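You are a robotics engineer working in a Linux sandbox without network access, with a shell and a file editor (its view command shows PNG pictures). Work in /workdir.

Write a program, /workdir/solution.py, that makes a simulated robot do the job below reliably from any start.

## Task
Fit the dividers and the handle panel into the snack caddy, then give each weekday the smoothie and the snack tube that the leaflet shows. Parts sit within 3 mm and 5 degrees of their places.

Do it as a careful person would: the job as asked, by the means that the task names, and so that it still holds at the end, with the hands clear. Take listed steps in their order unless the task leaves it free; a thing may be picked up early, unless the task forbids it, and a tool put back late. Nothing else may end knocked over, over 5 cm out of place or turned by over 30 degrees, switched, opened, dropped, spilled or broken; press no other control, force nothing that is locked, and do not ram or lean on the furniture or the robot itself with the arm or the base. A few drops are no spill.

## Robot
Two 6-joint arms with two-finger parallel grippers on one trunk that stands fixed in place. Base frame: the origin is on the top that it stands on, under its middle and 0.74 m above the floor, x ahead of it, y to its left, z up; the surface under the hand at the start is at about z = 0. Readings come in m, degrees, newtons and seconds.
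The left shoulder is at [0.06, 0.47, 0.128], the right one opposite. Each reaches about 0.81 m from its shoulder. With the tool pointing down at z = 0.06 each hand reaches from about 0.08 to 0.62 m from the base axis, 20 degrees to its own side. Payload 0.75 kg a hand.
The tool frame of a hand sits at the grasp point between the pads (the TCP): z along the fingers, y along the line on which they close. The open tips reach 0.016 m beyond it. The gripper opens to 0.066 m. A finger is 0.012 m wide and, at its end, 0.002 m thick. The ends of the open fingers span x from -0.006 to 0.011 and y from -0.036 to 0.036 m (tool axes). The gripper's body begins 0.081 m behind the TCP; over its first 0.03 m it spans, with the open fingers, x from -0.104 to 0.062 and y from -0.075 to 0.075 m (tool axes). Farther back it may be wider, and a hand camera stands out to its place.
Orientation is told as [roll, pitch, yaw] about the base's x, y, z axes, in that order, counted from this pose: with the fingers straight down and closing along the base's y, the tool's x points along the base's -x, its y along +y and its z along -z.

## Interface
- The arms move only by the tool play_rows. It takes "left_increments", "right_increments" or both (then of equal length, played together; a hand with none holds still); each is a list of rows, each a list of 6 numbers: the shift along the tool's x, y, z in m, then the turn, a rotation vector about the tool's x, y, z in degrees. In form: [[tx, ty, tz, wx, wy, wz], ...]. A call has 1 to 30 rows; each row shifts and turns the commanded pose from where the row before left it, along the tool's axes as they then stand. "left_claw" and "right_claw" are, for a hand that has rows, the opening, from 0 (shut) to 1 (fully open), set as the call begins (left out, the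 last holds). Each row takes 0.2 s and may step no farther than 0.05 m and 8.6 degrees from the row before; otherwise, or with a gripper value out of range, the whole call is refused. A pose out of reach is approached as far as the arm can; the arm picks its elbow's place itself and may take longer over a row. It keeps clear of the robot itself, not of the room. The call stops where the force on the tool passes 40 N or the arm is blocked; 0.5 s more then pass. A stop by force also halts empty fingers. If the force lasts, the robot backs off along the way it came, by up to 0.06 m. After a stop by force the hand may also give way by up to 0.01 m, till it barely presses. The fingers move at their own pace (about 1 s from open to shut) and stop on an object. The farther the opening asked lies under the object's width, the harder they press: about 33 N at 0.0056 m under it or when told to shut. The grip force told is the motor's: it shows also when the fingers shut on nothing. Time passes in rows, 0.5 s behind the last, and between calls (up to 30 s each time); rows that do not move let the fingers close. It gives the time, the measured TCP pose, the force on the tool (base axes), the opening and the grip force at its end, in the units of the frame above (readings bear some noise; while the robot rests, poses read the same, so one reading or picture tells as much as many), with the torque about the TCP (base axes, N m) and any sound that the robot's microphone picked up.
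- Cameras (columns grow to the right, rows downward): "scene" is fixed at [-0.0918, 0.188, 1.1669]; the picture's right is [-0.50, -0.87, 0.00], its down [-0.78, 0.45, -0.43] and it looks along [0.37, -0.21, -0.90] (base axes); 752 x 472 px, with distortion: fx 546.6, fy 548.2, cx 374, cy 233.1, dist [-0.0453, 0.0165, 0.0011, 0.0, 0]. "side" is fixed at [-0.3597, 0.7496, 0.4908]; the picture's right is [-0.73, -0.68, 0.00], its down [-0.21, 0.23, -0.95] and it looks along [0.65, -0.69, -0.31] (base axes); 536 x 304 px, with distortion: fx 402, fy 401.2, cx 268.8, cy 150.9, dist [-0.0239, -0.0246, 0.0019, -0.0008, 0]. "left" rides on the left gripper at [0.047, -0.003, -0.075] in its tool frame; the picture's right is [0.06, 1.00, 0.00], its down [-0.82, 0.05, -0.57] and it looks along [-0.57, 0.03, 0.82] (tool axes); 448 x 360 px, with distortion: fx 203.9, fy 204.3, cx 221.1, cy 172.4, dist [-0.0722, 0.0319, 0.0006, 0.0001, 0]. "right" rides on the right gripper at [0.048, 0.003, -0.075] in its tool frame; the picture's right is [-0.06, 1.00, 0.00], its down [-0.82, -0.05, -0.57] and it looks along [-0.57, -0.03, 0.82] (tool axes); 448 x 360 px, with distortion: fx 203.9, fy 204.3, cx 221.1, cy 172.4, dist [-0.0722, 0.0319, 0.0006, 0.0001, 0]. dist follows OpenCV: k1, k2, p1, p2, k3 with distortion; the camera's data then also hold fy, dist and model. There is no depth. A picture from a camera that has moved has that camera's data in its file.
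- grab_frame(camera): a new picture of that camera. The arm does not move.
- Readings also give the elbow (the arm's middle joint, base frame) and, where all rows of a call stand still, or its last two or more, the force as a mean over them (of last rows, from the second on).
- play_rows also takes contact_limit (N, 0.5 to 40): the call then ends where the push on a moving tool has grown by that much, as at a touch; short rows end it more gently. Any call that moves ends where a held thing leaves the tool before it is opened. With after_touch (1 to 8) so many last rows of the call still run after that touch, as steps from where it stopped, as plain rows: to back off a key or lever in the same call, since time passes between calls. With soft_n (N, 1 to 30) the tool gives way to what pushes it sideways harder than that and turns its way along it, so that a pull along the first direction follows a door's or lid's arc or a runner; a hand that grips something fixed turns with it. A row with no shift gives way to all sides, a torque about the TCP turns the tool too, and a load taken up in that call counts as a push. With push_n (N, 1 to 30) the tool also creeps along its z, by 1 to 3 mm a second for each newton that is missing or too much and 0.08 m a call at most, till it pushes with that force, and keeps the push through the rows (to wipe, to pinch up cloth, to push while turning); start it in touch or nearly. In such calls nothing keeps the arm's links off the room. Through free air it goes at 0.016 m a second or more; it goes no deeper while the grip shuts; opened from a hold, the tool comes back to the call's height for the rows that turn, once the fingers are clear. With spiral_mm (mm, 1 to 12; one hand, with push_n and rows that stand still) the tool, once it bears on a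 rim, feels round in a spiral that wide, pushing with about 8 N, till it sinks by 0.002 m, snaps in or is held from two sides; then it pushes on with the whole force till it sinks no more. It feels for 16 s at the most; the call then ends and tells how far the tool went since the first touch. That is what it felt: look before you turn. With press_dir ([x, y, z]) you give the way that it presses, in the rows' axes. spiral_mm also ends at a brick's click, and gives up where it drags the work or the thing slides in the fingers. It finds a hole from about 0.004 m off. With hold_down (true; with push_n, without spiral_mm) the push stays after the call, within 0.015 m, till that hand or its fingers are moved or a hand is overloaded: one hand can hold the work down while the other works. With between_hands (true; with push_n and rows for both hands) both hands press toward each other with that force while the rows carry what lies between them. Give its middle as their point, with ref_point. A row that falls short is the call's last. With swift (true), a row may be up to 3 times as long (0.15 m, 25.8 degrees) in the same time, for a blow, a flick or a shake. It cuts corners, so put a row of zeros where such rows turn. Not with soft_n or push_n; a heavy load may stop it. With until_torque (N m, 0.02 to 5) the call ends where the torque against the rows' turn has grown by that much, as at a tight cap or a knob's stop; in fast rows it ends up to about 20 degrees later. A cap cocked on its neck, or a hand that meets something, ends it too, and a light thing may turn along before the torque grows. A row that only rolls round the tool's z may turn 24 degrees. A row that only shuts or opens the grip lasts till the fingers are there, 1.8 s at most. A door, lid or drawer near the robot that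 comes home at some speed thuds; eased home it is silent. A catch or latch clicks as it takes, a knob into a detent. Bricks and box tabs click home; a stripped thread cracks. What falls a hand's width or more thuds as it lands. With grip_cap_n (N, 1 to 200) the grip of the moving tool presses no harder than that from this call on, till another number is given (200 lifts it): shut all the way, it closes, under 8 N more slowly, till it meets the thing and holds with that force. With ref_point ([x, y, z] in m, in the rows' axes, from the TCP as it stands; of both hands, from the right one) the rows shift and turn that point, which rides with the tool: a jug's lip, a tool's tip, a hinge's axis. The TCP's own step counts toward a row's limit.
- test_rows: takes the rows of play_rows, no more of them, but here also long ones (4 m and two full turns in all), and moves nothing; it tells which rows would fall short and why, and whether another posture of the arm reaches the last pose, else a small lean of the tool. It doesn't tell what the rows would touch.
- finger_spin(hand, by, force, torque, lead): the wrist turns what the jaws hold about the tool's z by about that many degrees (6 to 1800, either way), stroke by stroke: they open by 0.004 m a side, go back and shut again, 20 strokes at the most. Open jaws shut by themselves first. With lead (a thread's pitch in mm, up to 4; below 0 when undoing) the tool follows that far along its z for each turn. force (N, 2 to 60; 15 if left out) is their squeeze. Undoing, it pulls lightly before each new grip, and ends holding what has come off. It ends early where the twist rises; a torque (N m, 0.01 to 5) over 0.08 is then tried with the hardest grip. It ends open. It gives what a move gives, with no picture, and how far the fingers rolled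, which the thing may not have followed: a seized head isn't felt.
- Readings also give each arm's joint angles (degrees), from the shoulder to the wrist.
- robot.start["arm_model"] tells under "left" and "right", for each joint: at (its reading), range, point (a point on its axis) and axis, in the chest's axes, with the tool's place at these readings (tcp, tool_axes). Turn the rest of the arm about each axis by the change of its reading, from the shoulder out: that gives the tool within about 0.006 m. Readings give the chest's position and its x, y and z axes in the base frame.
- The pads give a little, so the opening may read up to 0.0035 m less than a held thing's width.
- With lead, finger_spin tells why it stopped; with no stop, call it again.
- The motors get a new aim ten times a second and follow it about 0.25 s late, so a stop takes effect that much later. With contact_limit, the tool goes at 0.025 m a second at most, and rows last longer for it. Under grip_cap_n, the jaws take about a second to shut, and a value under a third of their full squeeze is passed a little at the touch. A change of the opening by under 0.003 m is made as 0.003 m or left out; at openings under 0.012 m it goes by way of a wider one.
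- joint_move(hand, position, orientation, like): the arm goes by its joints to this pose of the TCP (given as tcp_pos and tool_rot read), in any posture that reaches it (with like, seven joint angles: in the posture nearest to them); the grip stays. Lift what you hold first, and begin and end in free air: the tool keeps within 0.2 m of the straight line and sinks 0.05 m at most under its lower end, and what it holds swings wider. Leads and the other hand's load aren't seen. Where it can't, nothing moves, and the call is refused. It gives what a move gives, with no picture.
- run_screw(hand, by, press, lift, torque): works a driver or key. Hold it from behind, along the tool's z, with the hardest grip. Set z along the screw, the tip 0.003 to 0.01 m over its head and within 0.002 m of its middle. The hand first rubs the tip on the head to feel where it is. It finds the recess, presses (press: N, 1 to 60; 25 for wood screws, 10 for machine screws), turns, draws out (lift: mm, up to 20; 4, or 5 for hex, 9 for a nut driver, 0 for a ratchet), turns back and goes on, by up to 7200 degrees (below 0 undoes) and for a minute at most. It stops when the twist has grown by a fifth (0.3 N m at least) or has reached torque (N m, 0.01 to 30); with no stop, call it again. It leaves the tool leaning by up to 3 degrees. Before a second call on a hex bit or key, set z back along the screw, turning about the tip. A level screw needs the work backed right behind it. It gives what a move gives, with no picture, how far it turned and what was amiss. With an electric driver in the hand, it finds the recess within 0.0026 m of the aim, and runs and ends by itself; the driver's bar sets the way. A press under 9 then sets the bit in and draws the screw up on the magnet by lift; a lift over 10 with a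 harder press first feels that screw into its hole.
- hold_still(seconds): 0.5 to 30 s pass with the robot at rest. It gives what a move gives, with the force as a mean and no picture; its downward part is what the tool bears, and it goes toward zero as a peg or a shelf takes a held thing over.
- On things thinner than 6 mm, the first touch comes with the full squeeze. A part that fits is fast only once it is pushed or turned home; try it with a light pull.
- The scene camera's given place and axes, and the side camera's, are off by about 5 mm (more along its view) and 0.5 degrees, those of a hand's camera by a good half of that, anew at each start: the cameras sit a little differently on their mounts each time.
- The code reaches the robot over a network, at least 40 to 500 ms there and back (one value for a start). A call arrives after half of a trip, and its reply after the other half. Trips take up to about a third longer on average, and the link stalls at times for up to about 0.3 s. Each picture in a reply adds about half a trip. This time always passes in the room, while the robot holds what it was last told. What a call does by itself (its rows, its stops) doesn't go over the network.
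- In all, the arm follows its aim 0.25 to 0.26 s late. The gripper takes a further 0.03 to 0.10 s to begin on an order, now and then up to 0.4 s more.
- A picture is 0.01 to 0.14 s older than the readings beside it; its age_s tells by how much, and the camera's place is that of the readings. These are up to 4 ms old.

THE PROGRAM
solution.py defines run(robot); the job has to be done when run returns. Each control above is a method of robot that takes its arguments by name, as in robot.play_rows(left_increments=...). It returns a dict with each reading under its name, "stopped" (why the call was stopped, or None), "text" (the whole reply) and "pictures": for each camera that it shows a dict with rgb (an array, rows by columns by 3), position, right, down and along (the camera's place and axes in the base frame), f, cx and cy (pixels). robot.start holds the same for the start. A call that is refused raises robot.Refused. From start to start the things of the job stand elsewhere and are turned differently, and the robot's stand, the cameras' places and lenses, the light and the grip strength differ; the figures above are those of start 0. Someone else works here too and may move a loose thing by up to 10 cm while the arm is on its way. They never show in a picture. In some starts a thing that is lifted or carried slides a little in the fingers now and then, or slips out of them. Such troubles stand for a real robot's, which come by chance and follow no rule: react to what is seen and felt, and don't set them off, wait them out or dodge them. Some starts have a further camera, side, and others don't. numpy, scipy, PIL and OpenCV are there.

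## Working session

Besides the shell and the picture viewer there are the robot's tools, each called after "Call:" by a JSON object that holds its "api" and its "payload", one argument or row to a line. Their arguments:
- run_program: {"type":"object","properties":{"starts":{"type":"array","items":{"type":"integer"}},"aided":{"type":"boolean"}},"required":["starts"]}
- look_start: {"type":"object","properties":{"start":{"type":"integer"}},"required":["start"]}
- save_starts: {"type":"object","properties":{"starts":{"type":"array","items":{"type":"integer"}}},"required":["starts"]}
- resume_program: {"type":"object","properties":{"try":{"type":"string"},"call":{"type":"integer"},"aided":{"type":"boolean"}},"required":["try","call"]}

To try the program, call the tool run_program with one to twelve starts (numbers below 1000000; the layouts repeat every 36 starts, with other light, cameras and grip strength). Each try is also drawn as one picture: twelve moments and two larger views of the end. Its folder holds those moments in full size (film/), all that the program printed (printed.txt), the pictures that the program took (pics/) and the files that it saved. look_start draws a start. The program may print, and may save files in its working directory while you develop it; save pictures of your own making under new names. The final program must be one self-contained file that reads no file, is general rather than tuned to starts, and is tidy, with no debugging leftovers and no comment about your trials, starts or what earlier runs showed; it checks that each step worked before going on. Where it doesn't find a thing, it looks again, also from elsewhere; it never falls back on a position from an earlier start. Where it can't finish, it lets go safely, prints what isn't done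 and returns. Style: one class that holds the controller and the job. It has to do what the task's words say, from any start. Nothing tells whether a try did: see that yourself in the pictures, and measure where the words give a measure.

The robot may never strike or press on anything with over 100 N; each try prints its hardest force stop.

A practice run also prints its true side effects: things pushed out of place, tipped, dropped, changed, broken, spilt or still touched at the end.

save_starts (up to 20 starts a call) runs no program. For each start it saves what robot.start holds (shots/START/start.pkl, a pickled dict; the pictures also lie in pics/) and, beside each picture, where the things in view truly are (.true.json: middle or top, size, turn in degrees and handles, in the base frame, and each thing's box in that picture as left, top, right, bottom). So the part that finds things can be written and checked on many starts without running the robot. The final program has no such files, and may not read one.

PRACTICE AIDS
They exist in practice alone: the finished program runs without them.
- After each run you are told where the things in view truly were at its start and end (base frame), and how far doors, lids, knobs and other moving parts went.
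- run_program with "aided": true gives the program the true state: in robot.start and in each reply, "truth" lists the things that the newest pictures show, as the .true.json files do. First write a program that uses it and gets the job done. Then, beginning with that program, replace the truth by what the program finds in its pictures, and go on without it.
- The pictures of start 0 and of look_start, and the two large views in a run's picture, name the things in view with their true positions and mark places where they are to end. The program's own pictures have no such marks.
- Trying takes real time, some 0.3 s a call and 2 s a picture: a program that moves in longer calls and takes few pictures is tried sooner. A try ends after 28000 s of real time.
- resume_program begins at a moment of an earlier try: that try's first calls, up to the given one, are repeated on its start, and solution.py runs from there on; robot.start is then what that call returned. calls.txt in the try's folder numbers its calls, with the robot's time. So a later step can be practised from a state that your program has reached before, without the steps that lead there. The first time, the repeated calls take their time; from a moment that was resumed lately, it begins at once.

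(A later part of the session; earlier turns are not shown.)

```bash
cd /workdir && cat src/70_filling.py src/00_geometry.py
```

```text
    # ------------------------------------------------------------ planning the items' moves

    def stand(self, item, T, least_gap, cell=False):
        """A pose in which an item may rest, with the best hold there for each hand and lean."""
        lying, obstacles, holds = tilt(T) > 45, self.obstacles(item), {}
        obstacles.points = obstacles.points[np.linalg.norm(obstacles.points[:, :2] - T[:2, 3], axis=1) < 0.3]
        for grip in item_grips(item.size, lying):
            tool = T @ grip.spin @ grip.T
            for hand, arm in self.arms.items() if not cell or abs(grip.lean) in TOP_LEANS else ():
                q = reach(arm.chain, tool, 4)
                if q is None or reach(arm.chain, raised(tool, DEPTH + 0.01 if cell else 0.03)) is None:
                    continue
                for play in (0.005,) if cell else (0.017, 0.009):
                    gap = gripper_gap(tool, grip.width + play, obstacles)
                    if gap > 0.005:
                        break
                worth = (min(gap * 1000, 10) + 200 * play + 0.15 * min(joint_room(arm.chain, q), 20) - 0.04 * (180 - tilt(tool))
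                         - 8 * abs(tool[2, 1]) * lying - 0.005 * abs(q[5]) - 0.02 * abs(q[3]))
                if gap > least_gap - 0.002 * cell and worth > getattr(holds.get((hand, grip.lean)), "worth", -np.inf):
                    holds[hand, grip.lean] = Record(hand=hand, grip=grip, opening=grip.width + play, worth=worth, gap=gap)
        return Record(T=T, cell=cell, holds=holds)

    def cell_pose(self, item):
        return self.frame("caddy") @ pose((*item.cell, FLOOR + 0.001))

    def spare_poses(self, item):
        """Free and even places where an item can be put down on its way: before the right arm and between the arms."""
        grid = np.array([(x, y, 0) for x in np.arange(0.05, 0.55, 0.01) for y in np.arange(-0.5, 0.5, 0.01)])
        room = np.minimum(self.free_room(grid), abs(self.outside("board", *BOARD, grid)) + 0.008)
        for other in self.things(item):
            for point in apply(self.place(other), np.outer((0, 0.5, 1), (0, 0, other.size.height))):
                room = np.minimum(room, np.linalg.norm(grid[:, :2] - point[:2], axis=1) - 0.025)
        poses, shoulder = [], self.arms["right"].chain.shoulder
        for lying, needed, middle in ((False, 0.045, shoulder + (0.27, 0.15, 0)), (True, 0.065, shoulder + (0.27, 0.15, 0)),
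                                      (False, 0.045, (0.15, 0, 0)), (True, 0.065, (0.15, 0, 0))):
            free, spots = grid[room > needed], []
            for spot in free[np.argsort(np.linalg.norm(free - middle, axis=1))]:
                if len(spots) < (3 if lying else 5) and all(np.linalg.norm(spot - other) > 0.06 for other in spots):
                    spots.append(spot)
            poses += [item_pose(item.size, (*spot[:2], heading), lying, self.ground(spot[None])[0])
                      for spot in spots for heading in (range(0, 360, 45) if lying else (0,))]
        return poses

    def next_move(self, item, most, least_gap):
        """The first of the fewest moves, up to most, that bring an item into its cell: hold to pick, hold to put, goal."""
        def moves(start, goal):
            return [(hold, goal.holds[key], goal) for key, hold in start.holds.items() if key in goal.holds]

        if item.on in HANDS:
            here = Record(holds={(item.on, item.hold.grip.lean): item.hold})
        else:
            here = self.stand(item, level_pose(item.size, self.place(item)), least_gap)
        goals, spare = [self.stand(item, self.cell_pose(item), least_gap, True)], None
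        for count in range(1, most + 1):
            found = [move for goal in goals for move in moves(here, goal)]
            if found:
                return max(found, key=lambda move: min(move[0].worth, move[1].worth) + 0.3 * (move[0].worth + move[1].worth))
            if count < most and here.holds:
                spare = spare or [self.stand(item, T, 0.003) for T in self.spare_poses(item)]
                goals = [stand for stand in spare if any(moves(stand, goal) for goal in goals)]
        return None

    def choose_move(self):
        """The item to go on with, and its move; easy ones come first, as they make room for the others."""
        loose = [item for item in self.items if item.on in HANDS] or [item for item in self.items if item.on == "base"]
        loose.sort(key=lambda item: (len(item.missed), not item.moved))
        for most, least_gap in ((1, 0.003), (4, 0.003), (4, -0.007)):
            for item in loose:
                move = self.next_move(item, 4 if item.moved else most, least_gap)
                if move:
                    return item, move
        return None, None

    # ------------------------------------------------------------ filling

    def fill(self):
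        self.look_around()
        for _ in range(5 * len(self.items)):
            if all(item.on == "caddy" for item in self.items):
                return
            item, move = self.choose_move()
            if not item:
                if not any(self.survey(camera) and self.choose_move()[0] for camera in self.views()):
                    raise RuntimeError("the items that are left are out of sight or out of reach")
            elif item.on in HANDS or self.pick_item(item, move[0]):
                self.put_item(item, *move[1:])
        raise RuntimeError("the items do not stay where they are put")

    def look_around(self):
        self.survey(next(self.views()))

    def pick_item(self, item, hold):
        """Picks an item up; False if a closer look calls for another plan."""
        hand = hold.hand
        self.park(OTHER[hand])
        before = level_pose(item.size, self.place(item))
        self.travel(hand, raised(before @ hold.grip.spin @ hold.grip.T, 0.06), hold.opening)
        camera = self.snap(hand)
        if not any(other is item for other in self.survey(camera)):
            item.on = None
            item.missed.append(before)
            raise RuntimeError(f"a {item.name} is not where it was")
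        T = level_pose(item.size, self.place(item))
        better = self.stand(item, T, min(hold.gap - 0.003, 0.001)).holds.get((hand, hold.grip.lean))
        if apart(T, before) > 0.025 or not better:
            return False
        item.hold = hold = hold if gripper_gap(T @ hold.grip.spin @ hold.grip.T, hold.opening, self.obstacles(item)) > min(
            better.gap, 0.006) - 0.001 else better
        self.attend(item, (0.004, 0.004, 0.004, 3 if tilt(T) > 45 else 0.3, 0.3, 0.01), T=T)
        self.look_at_focus(camera)
        self.travel(hand, raised(self.place(item) @ hold.grip.spin @ hold.grip.T, 0.04), hold.opening) if hold is better else \
            self.move(hand, raised(self.place(item) @ hold.grip.spin @ hold.grip.T, 0.03), opening=hold.opening)
        if not self.look_at_focus(self.snap(hand)):
            raise RuntimeError(f"a {item.name} is not where it was")
        self.attend(item, np.zeros(6), T=level_pose(item.size, self.place(item)) @ hold.grip.spin)
        tool = self.place(item) @ hold.grip.T
        self.settle(hand, raised(tool, 0.024), 0.0015)
        self.move(hand, tool, 0.008)
        self.settle(hand, tool, 0.0012)
        self.grasp(hand, hold.grip.T, hold.grip.width, GENTLE)
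        item.moved = True
        return True

    def put_item(self, item, hold, goal):
        hand = hold.hand
        if self.focus is not item:
            self.attend(item, np.zeros(6))
        if goal.cell:
            self.insert_item(item, hand, hold.grip.spin)
            on, T = "caddy", pose((*item.cell, FLOOR))
        else:
            on, T = "base", goal.T
            self.travel(hand, self.over(hand, T @ hold.grip.spin, 0.03))
            self.loosen((0.002, 0.0001, 0.002, 0.1, 5, 0.1))
            self.look_at_focus(self.snap(hand))
            self.move(hand, self.over(hand, T @ hold.grip.spin, 0.012))
            self.move(hand, self.over(hand, T @ hold.grip.spin, -0.001), 0.004, free=False)
        self.attend(item, np.zeros(6), on, T)
        self.grip(hand, hold.opening, GENTLE)
        self.move(hand, raised(self.frame(hand), 0.05), 0.01)

    def insert_item(self, item, hand, spin):
        """Lowers the held item into its cell."""
        def tool(height):
            return self.over(hand, self.cell_pose(item) @ spin, height)

        def foot():
            return (inv(self.cell_pose(item)) @ self.place(item))[:3, 3]

        self.travel(hand, tool(DEPTH + 0.015))
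        for _ in range(4):
            for height in (0.007, 0.006):
                self.watch([hand])
                self.settle(hand, tool(DEPTH + height), 0.0012)
            self.move(hand, tool(DEPTH - 0.014), 0.004, free=False)
            if self.watch([hand]) and foot()[2] < DEPTH - 0.007:
                self.move(hand, tool(0.008), 0.008, free=False)
                self.move(hand, tool(0.0), 0.004, free=False)
                return
            self.move(hand, raised(self.frame(hand), 0.02), free=False)
        raise RuntimeError(f"a {item.name} does not enter its cell")
"""Assembles the snack caddy and fills it as its leaflet shows.

Things are found by laying edge models over the pictures. The same fits tell where each hand truly is,
so every grip and every insertion is aimed by sight and checked afterwards.
"""
from functools import lru_cache
from itertools import chain as chained
from types import SimpleNamespace as Record

import cv2
import numpy as np
from scipy.spatial import ConvexHull
from scipy.spatial.transform import Rotation

# ---------------------------------------------------------------- poses (4 x 4; metres and degrees)

DOWN = np.diag([-1.0, 1.0, -1.0])
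LINK_TO_TOOL = np.array([[0.0, 0, 1], [0, 1, 0], [-1, 0, 0]])


def rot(axis, degrees):
    c, s = np.cos(np.radians(degrees)), np.sin(np.radians(degrees))
    if axis == "x":
        return np.array([[1, 0, 0], [0, c, -s], [0, s, c]])
    if axis == "y":
        return np.array([[c, 0, s], [0, 1, 0], [-s, 0, c]])
    return np.array([[c, -s, 0], [s, c, 0], [0, 0, 1]])


def pose(position=(0, 0, 0), rotation=None):
    T = np.eye(4)
    T[:3, 3] = position
    if rotation is not None:
        T[:3, :3] = rotation
    return T


def flat_pose(x, y, yaw, z=0.0):
    return pose((x, y, z), rot("z", yaw))


def tool_pose(position, yaw, lean=0.0):
    """Fingers down, turned by yaw; a positive lean swings the wrist to the hand camera's side."""
    return pose(position, rot("z", yaw) @ rot("y", -lean) @ DOWN)


def raised(T, height):
    return pose((0, 0, height)) @ T


def inv(T):
    return pose(-T[:3, :3].T @ T[:3, 3], T[:3, :3].T)


def apply(T, points):
    return np.asarray(points, float) @ T[:3, :3].T + T[:3, 3]


def twist(v):
    """The pose that a shift and a rotation vector make."""
    return pose(v[:3], cv2.Rodrigues(np.radians(np.array(v[3:], float)))[0])


def untwist(T):
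    return np.r_[T[:3, 3], Rotation.from_matrix(T[:3, :3]).as_rotvec(degrees=True)]


def between(A, B, step, turn):
    """Poses on the straight way from A to B, the last of them B."""
    v = untwist(inv(A) @ B)
    count = int(np.ceil(max(np.linalg.norm(v[:3]) / step, np.linalg.norm(v[3:]) / turn, 1e-9)))
    return [A @ twist(v * (k + 1) / count) for k in range(count)]


def wrap(degrees, period=360.0):
    return (degrees + period / 2) % period - period / 2


def bearing(vector):
    return np.degrees(np.arctan2(vector[1], vector[0]))


def tilt(T):
    return np.degrees(np.arccos(np.clip(T[2, 2], -1, 1)))


def jacobian(function, x, steps):
    """Changes of the function for one step of each unknown."""
    base = function(x)
    return np.stack([(function(x + 1e-3 * step) - base) * 1e3 for step in np.diag(steps)], -1)


# ---------------------------------------------------------------- arm kinematics
# Joints: waist, shoulder, elbow, forearm roll, wrist pitch, tool roll.

def make_chain(model, chest):
    points = np.array(model["point"]) + chest
    mirror = np.sign(model["axis"][0][2])
    signs = np.array([mirror, 1, 1, mirror, 1, mirror])
    q = np.delete(model["at"], 2) * signs
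    elbow = rot("z", -q[0]) @ (points[3] - points[1])
    return Record(shoulder=points[1], signs=signs, limits=np.delete(np.array(model["range"]), 2, axis=0), wall=-1.0,
                  upper=np.linalg.norm(elbow), fore=np.linalg.norm(points[5] - points[3]),
                  hand=np.linalg.norm(model["tcp"] + chest - points[5]),
                  bend=np.degrees(np.arctan2(elbow[0], elbow[2])) - q[1])


def links(chain, q):
    """Elbow, wrist and tool pose."""
    waist = rot("z", q[0])
    elbow = chain.shoulder + waist @ rot("y", q[1] + chain.bend)[:, 2] * chain.upper
    forearm = waist @ rot("y", q[1] + q[2] - 90)
    wrist = elbow + forearm[:, 0] * chain.fore
    R = forearm @ rot("x", q[3]) @ rot("y", q[4]) @ rot("x", q[5]) @ LINK_TO_TOOL
    return elbow, wrist, pose(wrist + R[:, 2] * chain.hand, R)


def forward(chain, q):
    return links(chain, q)[2]


def solve(chain, T, near=None):
    """Joints for a tool pose, continuing from the joints near if given; None where it is out of reach."""
    d = T[:3, 3] - T[:3, 2] * chain.hand - chain.shoulder
    span, upper, fore = np.linalg.norm(d), chain.upper, chain.fore
    if not 0.08 < span < upper + fore:
        return None
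    at_shoulder = np.arccos((upper ** 2 + span ** 2 - fore ** 2) / (2 * upper * span))
    at_elbow = np.arccos((upper ** 2 + fore ** 2 - span ** 2) / (2 * upper * fore))
    shoulder = np.degrees(np.arctan2(np.hypot(d[0], d[1]), d[2]) - at_shoulder) - chain.bend
    elbow = 180 - np.degrees(at_elbow) + chain.bend
    M = (rot("z", bearing(d)) @ rot("y", shoulder + elbow - 90)).T @ T[:3, :3] @ LINK_TO_TOOL.T
    pitch = np.degrees(np.arccos(np.clip(M[0, 0], -1, 1)))
    q = np.array([bearing(d), shoulder, elbow, bearing((-M[2, 0], M[1, 0])), pitch, bearing((M[0, 2], M[0, 1]))])
    return q if near is None else near + wrap(q - near)


def wall_room(chain, q):
    """Degrees that the shoulder can swing till the elbow's housing meets the wall on the right."""
    sideways = (rot("z", q[0]) @ rot("y", q[1]))[1]
    return np.degrees((chain.shoulder[1] + 0.31 * sideways[2] - abs(sideways[:2]) @ (0.03, 0.045) - chain.wall) / 0.31)


def off_the_wall(chain, q):
    while q is not None and wall_room(chain, q) < 3.1 and q[1] < 0:
        q = q + (0, 0.5, -0.5, 0, 0, 0)
    return q


def joint_room(chain, q):
    """Degrees left to the nearest joint limit, to the stretched elbow, to the straight wrist and to the wall."""
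    if q is None:
        return -90.0
    return min((q - chain.limits[:, 0]).min(), (chain.limits[:, 1] - q).min(), q[2] - chain.bend - 24, q[4] - 14,
               wall_room(chain, q))


def give(chain, q):
    """For each joint, how far it sags under the arm's weight and how far its friction lets it trail."""
    elbow, wrist, T = links(chain, q)
    outward = rot("z", q[0])[:, 0]
    upper, fore, hand = np.diff([chain.shoulder, elbow, wrist, T[:3, 3]], axis=0) @ outward
    sag = np.array([0, 2.85 * upper + 2 * fore + 1.1 * hand, 2 * fore + 1.1 * hand, 0, 1.8 * hand, 0])
    return sag, np.array([0.3, 0.17 + 0.45 * abs(sag[1]), 0.42, 0.15, 0.12, 0.3])


def reach(chain, T, room=3.0):
    """Joints for a tool pose that lies comfortably within reach, else None."""
    q = solve(chain, T)
    return q if joint_room(chain, q) >= room else None


def straight_way(chain, q, T, step, turn=4.0):
    """Joints along the straight way from the joints q to the tool pose T, as far as it is within reach."""
    way = [q]
    for goal in between(forward(chain, q), T, step, turn):
        q = solve(chain, goal, q)
        if q is None or (q < chain.limits[:, 0]).any() or (q > chain.limits[:, 1]).any():
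            break
        way.append(q)
    return way


def way_aloft(chain, q, height):
    """Straight up as far as the arm reaches, then on to the height by swinging the shoulder back."""
    way, T = [q], forward(chain, q)
    while T[2, 3] < height - 1e-4 and len(way) < 40:
        higher = off_the_wall(chain, solve(chain, raised(T, min(0.02, height - T[2, 3])), way[-1]))
        way.append(higher if joint_room(chain, higher) > 3 else off_the_wall(chain, way[-1] - (0, 2.0, 0, 0, 0, 0)))
        T = forward(chain, way[-1])
    return way


def swung_way(chain, stops, height):
    """From one set of joint angles to the next, with the tool never under the height."""
    way = []
    for a, b in zip(stops, stops[1:]):
        way += list(np.linspace(a, b, int(np.linalg.norm((b - a) * (1, 1, 1, 0.6, 0.6, 0.6)) / 5) + 2))[1:]
    return [way_aloft(chain, off_the_wall(chain, q), height)[-1] for q in way]
```

```bash
cd /workdir && cat src/20_models.py src/25_items.py src/30_scene.py
```

```text
# ---------------------------------------------------------------- the things of the job
# The caddy's axes: x along it from Monday to Friday, y from the weekday strip to the back, z up from its foot.

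LENGTH, WIDTH, RIM, FLOOR, WALL, PAD = 0.132, 0.058, 0.0555, 0.0065, 0.006, 0.003
DEPTH = RIM - FLOOR
GROOVES = (-0.075, -0.025, 0.025, 0.075)
STRIP = (0.019, 0.041)
BOARD_TOP = 0.009
DIVIDER = Record(length=0.0515, height=0.049, thickness=0.004)
PANEL = Record(length=0.125, height=0.125, thickness=0.006)
RACK_PLACES = [flat_pose(0, y, 0, BOARD_TOP) for y in (-0.09, -0.03, 0.03, 0.09)] + [flat_pose(0.115, 0, 90, BOARD_TOP)]
TABLE, BOARD, RACK = ((-0.4, 0.4), (-0.6, 0.6)), ((-0.11, 0.11), (-0.131, 0.131)), ((-0.07, 0.141), (-0.131, 0.131))
SHEET, PLAN, SHEET_POSE = (-0.21, 0.21, 0, 0.301), (0.0576, 0.193, 0.0343, 0.0935), pose((0, 0, 0.009), rot("x", -30.4))
CELLS = [(x, y) for y in (0.026, -0.026) for x in (0, -0.05, 0.05, -0.1, 0.1)]
SEATS = [flat_pose(x, 0, 90, FLOOR) for x in GROOVES] + [flat_pose(0, 0, 0, FLOOR)]


@lru_cache(None)
def caddy_shape():
    shape = new_shape()
    add_block(shape, (-LENGTH, LENGTH), (-WIDTH, WIDTH), (0, FLOOR))
    top = RIM - 0.0005
    for turn in (0, 90, 180, 270):
        half, depth, grooves, gap = (WIDTH, LENGTH, (0.0,), 0.0034) if turn % 180 else (LENGTH, WIDTH, GROOVES, 0.0025)
        face, end = depth - WALL - PAD, half - WALL - PAD
        side = new_shape()
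        add_block(side, (-half, half), (depth - WALL, depth), (0, top))
        add_edge(side, (-half, depth, top), (half, depth, top), weight=0.7)
        add_edge(side, (-half, depth, 0), (half, depth, 0), weight=0.5)
        add_edge(side, (half, depth, 0), (half, depth, top), weight=0.7)
        add_edge(side, (end, face, FLOOR), (end, face, top), weight=0.3)
        marks = [-end] + [g + s * gap for g in grooves for s in (-1, 1)] + [end]
        for a, b in zip(marks[::2], marks[1::2]):
            add_block(side, (a, b), (face, depth - WALL), (0, top))
            add_edge(side, (a + 0.001, face, top), (b - 0.001, face, top), darker=(0, -1, 0))
            add_edge(side, (a, face, FLOOR), (b, face, FLOOR), weight=0.3)
        for g in grooves:
            for s in (-1, 1):
                add_edge(side, (g + s * gap, face, FLOOR), (g + s * gap, face, top), darker=(-s, 0, 0), weight=1.5)
        add_shape(shape, side, flat_pose(0, 0, turn))
    for z, inward in zip(STRIP, (1, -1)):
        add_edge(shape, (-0.125, -WIDTH - 0.0003, z), (0.125, -WIDTH - 0.0003, z), darker=(0, 0, inward), weight=0.5)
    return shape


def plate_shape(half_outlines, thickness, half_solids):
    """A plate in the x-z plane, mirrored about x = 0; the figures are millimetres."""
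    shape = new_shape()
    faces = (-thickness / 2, thickness / 2)
    for half in half_outlines:
        ring = np.array(half + [(-x, z) for x, z in half[::-1]]) / 1000
        for (x0, z0), (x1, z1) in zip(ring, np.roll(ring, -1, 0)):
            add_edge(shape, (x0, faces[0], z0), (x0, faces[1], z0))
            for y in faces:
                add_edge(shape, (x0, y, z0), (x1, y, z1))
    for corners in half_solids:
        for side in (-1, 1):
            add_solid(shape, [(side * x / 1000, y, z / 1000) for x, z in corners for y in faces])
    return shape


@lru_cache(None)
def divider_shape():
    return plate_shape([[(49.5, 0), (51.5, 2), (51.5, 49), (5.5, 49), (3.7, 47), (3.7, 24.5)]], DIVIDER.thickness,
                       [[(3.7, 0), (49.5, 0), (51.5, 2), (51.5, 49), (5.5, 49), (3.7, 47)],
                        [(-5, 0), (5, 0), (5, 24.5), (-5, 24.5)]])


@lru_cache(None)
def panel_shape():
    notches = [corner for x in (25, 75) for corner in ((x - 2.6, 0), (x - 2.6, 25), (x + 2.6, 25), (x + 2.6, 0))]
    outline = notches + [(123, 0), (125, 2), (125, 47), (123, 49), (62, 49), (50, 115), (40, 125)]
    feet = [[(a, 0), (b, 0), (b, 26), (a, 26)] for a, b in ((-22.4, 22.4), (27.6, 72.4))]
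    return plate_shape([outline, [(29, 89), (36, 96), (36, 104), (29, 111)]], PANEL.thickness, feet + [
        [(77.6, 0), (123, 0), (125, 2), (125, 47), (123, 49), (77.6, 49)], [(-1, 25), (80, 25), (80, 49), (-1, 49)],
        [(-1, 48), (62, 48), (54.7, 89), (-1, 89)], [(36, 88), (54.7, 88), (50, 115), (36, 115)],
        [(-1, 111), (50.7, 111), (50, 115), (40, 125), (-1, 125)]])


@lru_cache(None)
def slab_shape(xs, ys, top, weight=1.0):
    """A board or the table, known by the edges of its top."""
    shape = new_shape()
    corners = [(xs[0], ys[0], top), (xs[1], ys[0], top), (xs[1], ys[1], top), (xs[0], ys[1], top)]
    for a, b in zip(corners, corners[1:] + corners[:1]):
        add_edge(shape, a, b, weight=weight)
    return shape


@lru_cache(None)
def rack_shape():
    """The board with the rails between which the dividers and the panel stand."""
    shape = add_shape(new_shape(), slab_shape(*RACK, BOARD_TOP, 0.3), np.eye(4))
    for index, place in enumerate(RACK_PLACES):
        length, gap, height = (0.036, 0.0025, 0.011) if index < 4 else (0.072, 0.0035, 0.018)
        rails = new_shape()
        for side in (-1, 1):
            add_block(rails, (-length, length), (side * gap, side * (gap + 0.006)), (0, height), margin=0.0005)
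        add_shape(shape, rails, place)
    return shape


@lru_cache(None)
def leaflet_shape():
    sheet = new_shape()
    for (x0, x1, z0, z1), inward, weight in ((SHEET, -1, 1), (PLAN, 1, 2)):
        corners = np.array([(x0, 0, z0), (x1, 0, z0), (x1, 0, z1), (x0, 0, z1)])
        for a, b in zip(corners, np.roll(corners, -1, 0)):
            add_edge(sheet, a, b, inward * (corners.mean(0) - (a + b) / 2), weight)
    add_block(sheet, SHEET[:2], (0.001, 0.004), SHEET[2:])
    return add_shape(new_shape(), sheet, SHEET_POSE)


def plan_points(x, y):
    """Where the leaflet's picture from above shows the point (x, y) of the caddy."""
    scale = (PLAN[1] - PLAN[0]) / (2 * LENGTH)
    return apply(SHEET_POSE, np.stack([np.mean(PLAN[:2]) + scale * x, 0 * x, np.mean(PLAN[2:]) + scale * y], -1))


# ---------------------------------------------------------------- the robot
# Sections of a finger: z, its two x, and its two y counted from the pad.

FULL_OPENING, TIP, FOOT, MAST, PADS = 0.066, 0.016, 0.1, 0.045, pose((0.0025, 0, 0.007))
FINGER = ((TIP, -0.003, 0.009, 0.0, 0.0015), (-0.025, -0.018, 0.021, 0.004, 0.024),
          (-0.04, -0.026, 0.029, 0.005, 0.026), (-0.065, -0.022, 0.025, 0.006, 0.026))
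GRIPPER_BLOCKS = (((-0.03, 0.03), (-0.075, 0.075), (-0.09, -0.063)), ((-0.112, -0.03), (-0.03, 0.03), (-0.125, -0.081)),
                  ((-0.04, 0.04), (-0.04, 0.04), (-0.23, -0.09)), ((0.03, 0.062), (-0.012, 0.012), (-0.087, -0.064)))
GRIPPER_CORNERS = np.array([(x, y, z) for xs, ys, zs in GRIPPER_BLOCKS for x in xs for y in ys for z in zs])


@lru_cache(None)
def gripper_shape(millimetres, body=True, margin=0.0):
    """The fingers at an opening, with or without the gripper's body."""
    shape, gap = new_shape(), millimetres / 2000
    for side in (-1, 1):
        for sections in (FINGER[:2], FINGER[1:]):
            add_solid(shape, [(x, side * (gap + y), z) for z, x0, x1, y0, y1 in sections
                              for x in (x0, x1) for y in (y0, y1)], margin)
    for block in GRIPPER_BLOCKS if body else ():
        add_block(shape, *block, margin)
    return shape


def finger_edges(opening):
    """The edges by which a hand's camera knows its own fingers."""
    shape = new_shape()
    for side in (-1, 1):
        near, far = (0.00836, side * (opening / 2 + 0.0002), 0.0158), (-0.0017, side * (opening / 2 + 0.0002), 0.0158)
        add_edge(shape, near, far, darker=(0, side, 0), weight=3)
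        add_edge(shape, far, (-0.02374, side * (opening / 2 + 0.00628), -0.045), darker=(0, side, 0))
        add_edge(shape, np.add(near, (0, side * 0.0004, 0)), (0.01348, side * (opening / 2 + 0.01478), -0.012),
                 darker=(0, 0, -1))
    return shape


def arm_shape(chain, q, opening):
    """A whole arm with its foot, a little thicker than it is."""
    elbow, wrist, T = links(chain, q)
    shape = add_shape(new_shape(), gripper_shape(round(opening * 1000), margin=0.005), T)
    box = np.array([(x, y, z) for x in (-1, 1) for y in (-1, 1) for z in (-1, 1)]) @ rot("z", q[0]).T
    for a, b, half in ((chain.shoulder * [1, 1, 0.4], chain.shoulder, 0.065), (chain.shoulder, elbow, 0.05),
                       (elbow, wrist, 0.04)):
        add_solid(shape, np.vstack([a + half * box, b + half * box]))
    return shape


def wall_grips():
    """Tool poses, in the caddy's axes, that pinch one of its walls; the better ones first."""
    middle = WIDTH - (WALL + PAD) / 2
    spots = [(x, side * middle, 0) for x in (0, -0.05, 0.05, -0.1, 0.1) for side in (-1, 1)]
    spots += [(side * (LENGTH - WIDTH + middle), y, 90) for y in (-0.026, 0.026) for side in (-1, 1)]
    return [tool_pose((x, y, RIM - 0.008), yaw + flip, lean) for lean in (0, 15, 30, 45) for x, y, yaw in spots
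            for flip in (0, 180)]


def plate_grips(size):
    """Tool poses, in a plate's axes, that pinch it by its faces."""
    spot, leans = ((0, 0, size.height - 0.008), (0, 10, 20, 30)) if size is PANEL else ((-0.012, 0, size.height - 0.02), (10, 20, 30))
    return [tool_pose(spot, 0, lean) @ pose((0, 0, -0.6 * TIP)) for lean in leans]


def gripper_gap(T, opening, obstacles):
    """How far the gripper at the pose T stays from the obstacles' points, from their two walls and from the table."""
    local = (obstacles.points - T[:3, 3]) @ T[:3, :3]
    local = local[(abs(local - (-0.025, 0, -0.107)) < (0.11, 0.1, 0.145)).all(1)]
    solids = gripper_shape(round(opening * 1000)).solids
    gaps = [(local @ planes[:, :3].T + planes[:, 3]).max(1).min() for planes in solids] if len(local) else []
    x, y, z = apply(T, GRIPPER_CORNERS).T
    return min(0.022, obstacles.far_wall - x.max(), y.min() - obstacles.right_wall, z.min() - BOARD_TOP, *gaps)


# ---------------------------------------------------------------- smoothies and tubes
# An item's axes: z from the middle of its foot to its cap. Each band has z and radius at both ends, and is white or not.
# It is gripped by its top or by its body: the height of the pads' middle, and the width there.

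SMOOTHIE = Record(height=0.1, radius=0.0196, top=(0.096, 0.0276), body=(0.058, 0.0392),
                  rings=((0.003, 0.0196), (0.0703, 0.0196), (0.0873, 0.0138)),
                  bands=((0.003, 0.0196, 0.021, 0.0196, True), (0.021, 0.0196, 0.0703, 0.0196, False),
                         (0.0703, 0.0196, 0.0873, 0.0136, True), (0.0873, 0.0138, 0.0998, 0.0139, False)))
TUBE = Record(height=0.082, radius=0.0182, top=(0.0785, 0.0368), body=(0.054, 0.036), rings=((0.002, 0.018),),
              bands=((0.002, 0.018, 0.012, 0.018, True), (0.012, 0.018, 0.072, 0.018, False),
                     (0.072, 0.0184, 0.0818, 0.0184, False)))
TOP_LEANS, BODY_LEANS = (0, 10, 20, 30), (42, 52, 70, 90, 115)


def item_grips(size, lying):
    """Ways to hold an item: the lean against its axis, the spin about it, the width held and the unspun tool pose."""
    grips = []
    for lean in {sign * lean for lean in (BODY_LEANS if lying else TOP_LEANS + BODY_LEANS[:2]) for sign in (-1, 1)}:
        height, width = size.top if abs(lean) in TOP_LEANS else size.body
        T = tool_pose((0, 0, height), 0, lean) @ inv(PADS)
        spins = 180 * (lean < 0) + np.array([0, -15, 15]) if lying else range(0, 360, 15)
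        grips += [Record(lean=lean, spin=flat_pose(0, 0, spin), width=width, T=T) for spin in spins]
    return grips


def round_shape(size, eye=None):
    """An item with its outline as seen from the eye; without an eye, with edges all over it."""
    shape = new_shape()
    for bands in (size.bands[:-1], size.bands[-1:]):
        add_solid(shape, np.vstack([ring(band[k + 1], band[k], 12) for band in bands for k in (0, 2)]))
    for z, radius in size.rings + (size.bands[-1][2:4],):
        corners = ring(1.006 * radius, z, 24)
        for a, b in zip(corners, np.roll(corners, -1, 0)):
            add_edge(shape, a, b, weight=1.0 if z > 0.01 else 0.5)
    for z0, r0, z1, r1, _ in size.bands:
        if eye is None:
            angles = np.arange(0, 360, 22.5)
        else:
            grazing = (r0 + (r1 - r0) / (z1 - z0) * (eye[2] - z0)) / max(np.hypot(eye[0], eye[1]), 1e-6)
            angles = bearing(eye) + np.degrees(np.arccos(grazing)) * np.array([-1, 1]) if abs(grazing) < 0.97 else ()
        for angle in angles:
            add_edge(shape, *(rot("z", angle) @ (r, 0, z) for z, r in ((z0, r0), (z1, r1))))
    return shape


# ---------------------------------------------------------------- colours
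# Shades are given in a camera's three channels, counted from the leaflet's white.

KINDS = {"strawberry smoothie": ((-0.2, 0.38, -0.16), (-0.6, 0.45, -0.02)),
         "mango smoothie": ((-0.3, 0.09, 1.05), (-0.8, 0.18, 1.35)),
         "blueberry smoothie": ((-0.45, 0.31, -0.56), (-0.95, 0.45, -0.45)),
         "raisin tube": ((-0.8, 1.15, 0.12), (-0.5, 0.68, 0.1), (-1.35, 1.0, 0.35)),
         "pistachio tube": ((-0.55, -0.52, 0.62), (-0.9, -0.46, 0.78)),
         "apricot tube": ((-0.5, 0.47, 1.0), (-0.95, 0.56, 0.92)),
         "cashew tube": ((-0.45, -0.6, -0.42), (-1.0, -0.4, -0.27)),
         "almond tube": ((-0.78, 0.39, 0.48), (-0.55, 0.28, 0.33), (-1.2, 0.56, 0.44))}
WOOD = ((-0.37, 0.185, 0.34), (-0.55, 0.225, 0.5), (-0.42, 0.16, 0.55), (-0.62, 0.27, 0.66))
WHITE, BLACK = ((-0.15, 0.0, 0.01), (-0.45, 0.07, 0.16)), ((-1.6, 0.05, 0.05), (-1.4, -0.02, -0.25))


def colour_shares(colours):
    """How much each colour is like each of the kinds, like wood and like white."""
    def likeness(brightness, *tint):
        strength = np.hypot(*tint)
        spreads = np.array([0.28, 0.05 + 0.18 * strength, 0.03 + 0.05 * strength])
        distance = (((colours - np.float32([brightness, *tint])) @ np.float32(rot("x", bearing(tint)) / spreads)) ** 2).sum(-1)
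        return (1 + distance / 8) ** -5 / np.float32(spreads.prod())

    shares = np.stack([sum(likeness(*shade) for shade in shades) for shades in (*KINDS.values(), WOOD, WHITE, BLACK)], -1)
    return shares[..., :-1] / (shares.sum(-1, keepdims=True) + 1e-3)


def table_colour(camera, cover):
    grid, channels, shown = top_view(camera, 0.0, cover)
    return np.median(channels[shown & (abs(grid[..., :2] - (0.35, 0)) < (0.3, 0.55)).all(-1)], axis=0)


def leaflet_places(camera, cover, far_edge):
    """Roughly where the leaflet stands, from the near edges of the largest white patches on the table."""
    grid, channels, shown = top_view(camera, SHEET_POSE[2, 3], cover)
    relative = channels - table_colour(camera, cover)
    paper = shown & (relative[..., 0] > -0.15) & (relative[..., 1:].sum(2) < -0.25) & (abs(grid[..., 1]) < 0.5)
    paper &= (grid[..., 0] > 0) & (grid[..., 0] < far_edge - 0.03)
    _, labels, stats, _ = cv2.connectedComponentsWithStats(cv2.erode(paper.astype(np.uint8), np.ones((3, 3))))
    places = []
    for label in 1 + np.argsort(-stats[1:, cv2.CC_STAT_AREA])[:2]:
        patch, edges = grid[labels == label], []
        for yaw in np.arange(-135, -44, 1.5):
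            local = patch @ rot("z", yaw)
            for level in np.percentile(local[:, 1], (0.2, 1.5), method="lower"):
                along = local[abs(local[:, 1] - level - 0.004) < 0.006, 0]
                edges.append((len(along), *(rot("z", yaw) @ (along.mean(), level - 0.004, 0))[:2], yaw))
        places.append(max(edges)[1:])
    return places


# ---------------------------------------------------------------- finding items by their colours
# A stance is (x, y, heading) of an item's middle; the heading, from foot to cap, counts only where it lies.

def item_pose(size, stance, lying, ground):
    middle = np.array([stance[0], stance[1], ground + (size.radius if lying else size.height / 2)])
    R = rot("z", stance[2]) @ rot("y", 90) if lying else np.eye(3)
    return pose(middle - R[:, 2] * size.height / 2, R)


def level_pose(size, T):
    """The upright or lying pose that is nearest to T."""
    middle, lying = apply(T, (0, 0, size.height / 2)), tilt(T) > 45
    return item_pose(size, (*middle[:2], bearing(T[:, 2])), lying, middle[2] - (size.radius if lying else size.height / 2))


def apart(A, B):
    """How far the foot or the cap of an item goes from the pose A to the pose B."""
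    ends = [(0, 0, 0), (0, 0, 0.09)]
    return np.linalg.norm(apply(A, ends) - apply(B, ends), axis=1).max()


def surface_patches(size):
    """Patches of an item, with x toward the eye: place, area seen from the side and from the cap, and role
    (0 coloured, 1 white, 2 the space beside it)."""
    patches = []
    for z0, r0, z1, r1, white in size.bands:
        count, slope = int(np.ceil((z1 - z0) / 0.012)), (r0 - r1) / (z1 - z0)
        for share in (np.arange(count) + 0.5) / count:
            z, r, area = z0 + share * (z1 - z0), r0 + share * (r1 - r0), (z1 - z0) / count * r0 * 0.55
            patches += [(r * np.cos(a), r * np.sin(a), z, np.cos(a) * area, slope * area, white) for a in np.arange(-2, 3) * 0.55]
            patches += [(0, side * (r + 0.007), z, area, area / 2, 2) for side in (-1, 1)]
    for z, r, facing, white in ((0, size.radius, -1, True), (size.height, size.bands[-1][3], 1, False)):
        patches += [(*point, 0, facing * 0.4 * r * r, white) for point in ring(0.7 * r, z, 8)]
    return np.array(patches, float)


def paint_match(camera, evidence, patches, feet, axes):
    """For many poses of an item, how many pixels speak for it, and how many it fills.
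    The evidence holds what each pixel tells for each role."""
    to_eye = camera.T[:3, 3] - feet - 0.05 * axes
    axial = (to_eye * axes).sum(1, keepdims=True)
    toward = to_eye - axial * axes
    radial = np.linalg.norm(toward, axis=1, keepdims=True) + 1e-9
    pixels = project(camera, feet[:, None] + patches[:, :3] @ np.stack([toward / radial, np.cross(axes, toward / radial), axes], 1))
    areas = np.maximum(radial * patches[:, 3] + axial * patches[:, 4], 0) * camera.K[0, 0] ** 2 / np.hypot(radial, axial) ** 3
    roles = patches[:, 5].astype(int)
    values = pick(evidence, pixels)[:, np.arange(len(roles)), roles] * in_picture(camera, pixels, 0)
    return (values * areas).sum(1), areas[:, roles < 2].sum(1)


def kind_evidence(shares, kind):
    own, wood, white = shares[..., list(KINDS).index(kind)], shares[..., -2], shares[..., -1]
    return own, np.dstack([own - 0.7 * wood - 0.2 * white, 0.6 * white - 0.4 * wood - 0.4 * own, -0.6 * own])


def item_guesses(camera, shares, kind, size, ground, cover, count):
    """The poses that best explain where a picture has a kind's colour, each with the share of it that is seen.
    ground(stances) gives the heights on which things would rest there, nan where none can be."""
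    own, evidence = kind_evidence(shares, kind)
    rng, patches, seeds, smooth = np.random.default_rng(0), surface_patches(size), [], cv2.GaussianBlur(own, (0, 0), 2.0)
    while len(seeds) < 300 and smooth.max() > 0.35:
        seeds.append(np.unravel_index(smooth.argmax(), smooth.shape)[::-1])
        radius = camera.K[0, 0] * 0.015 / np.linalg.norm(on_level(camera, seeds[-1:], 0.04)[0] - camera.T[:3, 3])
        cv2.circle(smooth, tuple(map(int, seeds[-1])), int(np.clip(radius, 6, 40)), 0.0, -1)

    def value(stances, lying):
        heading, level = np.radians(stances[:, 2]), ground(stances)
        axes = np.c_[np.cos(heading), np.sin(heading), 0 * heading] if lying else np.tile((0, 0, 1.0), (len(heading), 1))
        middles = np.c_[stances[:, :2], np.nan_to_num(level) + (size.radius if lying else size.height / 2)]
        match, area = paint_match(camera, evidence, patches, middles - axes * size.height / 2, axes)
        return np.where(np.isnan(level), -1e6, match), match / area, level

    found = []
    for lying in (False, True) if seeds else ():
        levels, headings = ((0.035, 0.06), range(0, 360, 30)) if lying else ((0.04, 0.06, 0.08, 0.1), (0,))
        stances = np.array([(*point[:2], heading) for z in levels for point in on_level(camera, seeds, z) for heading in headings])
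        stances = stances[np.isfinite(ground(stances))]
        tops = np.c_[stances[:, :2], np.full(len(stances), 0.035 if lying else 0.075)]
        stances = stances[~hidden(cover, np.zeros(3), apply(inv(camera.T), tops))]
        if not len(stances):
            continue
        for number, step in ((80, 0.01), (50, 0.005), (40, 0.0025), (40, 0.0012)):
            stances = stances[np.argsort(-value(stances, lying)[0])[:number]]
            tries = stances[:, None] + rng.normal(size=(len(stances), 12, 3)) * step * np.array([1, 1, 1500])
            tries[:, 0] = stances
            stances = tries[np.arange(len(tries)), value(tries.reshape(-1, 3), lying)[0].reshape(len(tries), -1).argmax(1)]
        found += [(seen, item_pose(size, stance, lying, level))
                  for stance, _, seen, level in zip(stances, *value(stances, lying)) if seen > 0.15]
    distinct = []
    for guess in sorted(found, key=lambda guess: -guess[0]):
        if all(apart(guess[1], other[1]) > 0.018 for other in distinct):
            distinct.append(guess)
    return distinct[:count]


def fit_item(camera, size, T, cover):
    """Lays an item's outline on a picture, starting from the pose T; the fit's T is the bettered pose."""
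    middle, turn = apply(T, (0, 0, size.height / 2)), 4.0 if tilt(T) > 45 else 0.01

    def moved(v):
        return pose(middle + v[:3], rot("z", v[3])) @ pose(-middle) @ T

    sight = make_sight(camera, round_shape(size, apply(inv(T), camera.T[:3, 3])), lambda v: inv(camera.T) @ moved(v), cover)
    fit = refine([sight], (0.004, 0.004, 0.002, turn))
    fit.T = moved(fit.x)
    return fit
```

```bash
cd /workdir && cat exp/dbg.py exp/e3.py dev.py b.sh mk.sh lg.sh; ls; ls runs* tries* 2>/dev/null | head -40
```

```text
import pickle, time, traceback
np.set_printoptions(precision=2,suppress=True,linewidth=200)
def _overlay(cam,sight,x,s=1.5):
    im=np.clip((cam.rgb[...,::-1]/255.)**0.75*255,0,255).astype(np.uint8)
    im=cv2.resize(im,None,fx=s,fy=s,interpolation=cv2.INTER_CUBIC)
    sample_edges(sight,x);o,st=colour_steps(cam,sight.pixels,sight.normals,sight.polarity,3)
    for p,m in zip(sight.pixels,(st*np.exp(-0.5*(o/0.9)**2)).max(1)):
        cv2.circle(im,tuple((((p+0.5)*s-0.5)*8).astype(int)),6,(0,255,0) if m>0.4 else (0,0,255),-1,cv2.LINE_AA,3)
    return im
def _mm(v): return (np.asarray(v)*1e3).round(1)
class Dbg(CaddyJob):
    n=0;truth=None;calls=0
    def log(self,*a): print('%5.0f'%self.reading['time_s'],*a,flush=True,file=open('log.txt','a'))
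    def state(self): return dict(state={k:v for k,v in self.__dict__.items() if k not in('robot','reading','truth')},reading={k:v for k,v in self.reading.items() if k not in('pictures',)})
    def snap(self,name):
        r=self.robot.grab_frame(camera=name);self.truth=r.get('truth')
        class R:
            def grab_frame(s,camera): return r
        robot,self.robot=self.robot,R()
        c=super().snap(name);self.robot=robot
        self.n+=1;c.n=self.n
        pic=dict(r['pictures'][name]);pic['rgb']=cv2.imencode('.png',pic['rgb'])[1]
        pickle.dump(dict(pic=pic,name=name,truth=self.truth,**self.state()),open('s%03d.pkl'%self.n,'wb'))
        return c
    def observe(self,camera,shape,where,cover=None,needed=GOOD_SCORE):
        before=inv(self.frame(camera.name))@where(self.x)
        global search
        real,got=search,[]
        def spy(*a,**k): got.append(real(*a,**k));return got[-1]
        search=spy
        try: fit=super().observe(camera,shape,where,cover,needed)
        finally: search=real
        after=inv(self.frame(camera.name))@where(self.x)
        d=untwist(inv(before)@after)
        self.log('    obs',camera.n,camera.name[:5],'e%d'%len(shape.edges),'%s %.2f/%d'%('' if fit else 'FAILED',got[0].score,got[0].support),_mm(d[:3]),d[3:].round(1))
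        return fit
    def follow(self,hand,way,*a,**k):
        T=forward(self.arms[hand].chain,way[-1]);e=self.joints(hand)-self.arms[hand].q
        try: super().follow(hand,way,*a,**k)
        finally:
            N=forward(self.arms[hand].chain,self.arms[hand].q+e)
            self.log('    go',hand,len(way),(T[:3,3]*1e3).round(0),'miss',_mm(N[:3,3]-T[:3,3]),untwist(inv(T)@N)[3:].round(1),'F',self.reading[hand+'_wrist_force'],'ADRIFT' if self.arms[hand].adrift else '','o%.1f'%(self.opening(hand)*1e3))
    def grip(self,hand,*a,**k):
        w=super().grip(hand,*a,**k);self.log('    grip',hand,np.round(a,4),'->',w,self.reading[hand+'_grip_force']);return w
    def find(self,name,camera):
        r=super().find(name,camera);self.log('  find',name,camera.n,r,_mm(self.x[SLOT[name]][:2]),self.x[SLOT[name]][2].round(1));return r
    def survey(self,camera):
        old=[(i.on,i.T) for i in self.items];r=super().survey(camera)
        self.log('  survey',camera.n,camera.name[:5],*['%s%s:%s'%(i.name[:3],'_' if tilt(i.T)>45 else '','%.0f'%(apart(i.T,T)*1e3) if on else 'new%s'%(i.T[:2,3]*1e3).round(0)) for i,(on,T) in zip(self.items,old) if any(i is o for o in r)],'unknown',[i.name[:3] for i in self.items if not i.on]);return r
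    def heights(self,part,seat):
        h=super().heights(part,seat);d=untwist(inv(self.frame('caddy')@seat)@self.place(part))
        self.log('  heights',_mm(h),'off',_mm(d[:2]),d[3:].round(1));return h
    def watch(self,hands):
        r=super().watch(hands);t=self.focus
        if hasattr(t,'cell'):
            P=inv(self.cell_pose(t))@self.place(t);self.log('  foot',_mm(P[:3,3]),'tilt %.1f'%tilt(P))
        return r
    def strip_contrast(self,*a):
        r=super().strip_contrast(*a);self.log('  strip',a[1],r);return r
    def read_plan(self,camera):
        r=super().read_plan(camera);self.log('  plan',r and [k[:3] for k in r]);return r
    def choose_move(self):
        item,m=super().choose_move()
        self.log('MOVE',*((item.name,m[0].hand,m[0].grip.lean,'gaps',_mm([m[0].gap,m[1].gap]),'cell' if m[2].cell else (_mm(m[2].T[:2,3]),round(tilt(m[2].T)))) if item else ('none',)));return item,m
    def drag(self,hand,grip,goal):
        self.log('DRAG',hand,_mm((goal-self.home)[:2]),(goal-self.home)[2]);super().drag(hand,grip,goal);self.log('  dragged, off',_mm((self.x[SLOT['caddy']]-goal)[:2]),(self.x[SLOT['caddy']]-goal)[2].round(1))
    def pick_plate(self,part,grip): self.log('PICK',part.name,round(180-tilt(grip)));return super().pick_plate(part,grip)
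    def seat_plate(self,part,seat): self.log('SEAT',_mm(seat[0,3]));return super().seat_plate(part,seat)
    def persist(self,step,tries):
        def logged():
            self.log('STEP',step.__name__,'cpu %.0f'%time.process_time());pickle.dump(self.state(),open('at_%s.pkl'%step.__name__,'wb'))
            try: return step()
            except Exception as e:
                self.log('TROUBLE',repr(e)[:200]);print('%.0f trouble:'%self.reading['time_s'],str(e)[:150]);raise
        return super().persist(logged,tries)

def verdict(tr):
    cad=[t for t in tr if 'caddy' in t['name']][0];C=inv(flat_pose(*cad['centre'][:2],cad['yaw']));bad=[];worst=0
    want={n:[] for n in KINDS}
    for x,a,b in zip((-.1,-.05,0,.05,.1),('strawberry','mango','blueberry','strawberry','mango'),('raisin','pistachio','apricot','cashew','almond')):
        want[a+' smoothie'].append((x,.026,.0565));want[b+' tube'].append((x,-.026,.0475))
    want['divider']=[(x,0,.031) for x in GROOVES];want['handle panel']=[(0,0,.069)];n=0
    for t in tr:
        if t['name'] in want:
            n+=1;p=apply(C,t['centre']);d=min((p-w for w in want[t['name']]),key=np.linalg.norm)
            if np.linalg.norm(d)>(0.003 if t['name'] in('divider','handle panel') else 0.008) or t['tilt']>5: bad.append('%s %s tilt %d'%(t['name'],_mm(d),t['tilt']))
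            else: worst=max(worst,np.linalg.norm(d))
    return ('OK' if not bad and n==15 else 'BAD %d '%n+'; '.join(bad))+' worst %.1f'%(worst*1e3)
def run(robot):
    j=Dbg(robot)
    try: j.run()
    except Exception: j.log(traceback.format_exc());print(traceback.format_exc()[-600:])
    j.snap('scene');v=verdict(j.truth) if j.truth else ''
    j.log('END cpu %.0f'%time.process_time(),v);print(v)
import os;os.environ["OMP_NUM_THREADS"]="1";os.environ["OPENBLAS_NUM_THREADS"]="1"
import glob
open('/tmp/all_src.py','w').write(''.join(open(f).read() for f in sorted(glob.glob('/workdir/src/[0-8]*.py'))))
exec(compile(open('/tmp/all_src.py').read(),'/tmp/all_src.py','exec'))
import pickle,json,time,sys
from mont import mont
cv2.setNumThreads(1)
np.set_printoptions(precision=3,suppress=True,linewidth=200)
def canvas(cam,s=1.0,gamma=0.8):
    im=np.clip((cam.rgb[...,::-1]/255.)**gamma*255,0,255).astype(np.uint8)
    return cv2.resize(im,None,fx=s,fy=s,interpolation=cv2.INTER_CUBIC)
def show(sights,x,s=1.0,im=None):
    cam=sights[0].camera
    if im is None: im=canvas(cam,s)
    for si in sights:
        if si.camera is not cam: continue
        sample_edges(si,x);o,st=colour_steps(cam,si.pixels,si.normals,si.polarity,3)
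        for p,m in zip(si.pixels,(st*np.exp(-0.5*(o/0.9)**2)).max(1)):
            cv2.circle(im,tuple((((p+0.5)*s-0.5)*8).astype(int)),6 if s<2 else 8,(0,255,0) if m>0.4 else (0,0,255),-1,cv2.LINE_AA,3)
    return im
def readpose(r,h): return pose(r[h+'_tcp_pos'],Rotation.from_euler('xyz',r[h+'_tool_rot'],degrees=True).as_matrix()@DOWN)
def start(s): return pickle.load(open(f'/workdir/shots/{s}/start.pkl','rb'))
def truth(s): return json.load(open(f'/workdir/shots/{s}/pics/000_scene.true.json'))['things']
class _U(pickle.Unpickler):
    def find_class(s,m,n): return globals()[n] if m in('__main__','<run_path>') else super().find_class(m,n)
def snapshot(run,n):
    d=_U(open(f'/workdir/runs/{run}/s{n:03d}.pkl','rb')).load()
    j=CaddyJob.__new__(CaddyJob);j.__dict__.update(d['state']);j.reading=d['reading']
    d['pic']['rgb']=cv2.imdecode(d['pic']['rgb'],1) if d['pic']['rgb'].ndim<3 else d['pic']['rgb']
    cam=make_camera(d['pic']);cam.name=d['name']+' camera';cam.T=j.frame(cam.name);cam.n=n
    return j,cam,d['truth']
def stream(f):
    F=open(f,'rb')
    while 1:
        try: yield pickle.load(F)
        except EOFError: return
#!/bin/bash
cd /workdir; cat exp/dbg.py exp/${1:-e3}.py > exp/_e.py; ./mk.sh exp/_e.py
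#!/bin/bash
# ./mk.sh [exp file]  builds solution.py from src/*.py (+ an experiment that overrides run)
cd /workdir; cat src/[0-9]*.py $1 > solution.py; python3 -m py_compile solution.py && wc -l solution.py
#!/bin/bash
# lg.sh run from to [all]
awk -v a=$2 -v b=$3 '$1>=a && $1<=b' /workdir/runs/$1/log.txt | if [ -z "$4" ]; then grep -v -E '^ *[0-9]+     (obs [0-9]+ [a-z ]+ e[0-9]+  |go|grip)'; else cat; fi | sed -E 's/ +/ /g; s/\[ /[/g; s/ \]/]/g' | cut -c1-150
__pycache__
b.sh
core.py
dev.py
exp
itemviews.pkl
lg.sh
mk.sh
mont.py
old
ov1.py
pics
rackviews.pkl
runs
shots
solution.py
src
start0
t1.pkl
t1.py
t10.py
t11.py
t12.py
t13.py
t14.py
t15.py
t16.py
t17.py
t18.py
t19.py
t2.pkl
t2.py
t20.py
t21.py
t22.py
t23.py
t24.py
t25.py
t26.py
t27.py
t28.py
t29.py
t3.py
t4.py
t5.py
t6.py
t7.py
t8.py
t9.py
v
runs:
003_start0
004_start0
005_start1
005_start13
005_start2
006_start1
007_start1
007_start2
007_start3
008_start1
008_start2
009_start0
010_start2
010_start3
010_start5
010_start7
011_start10
011_start13
011_start2
011_start7
012_start7
013_start7
014_start2
015_start0
015_start1
015_start13
015_start22
015_start34
015_start7
```

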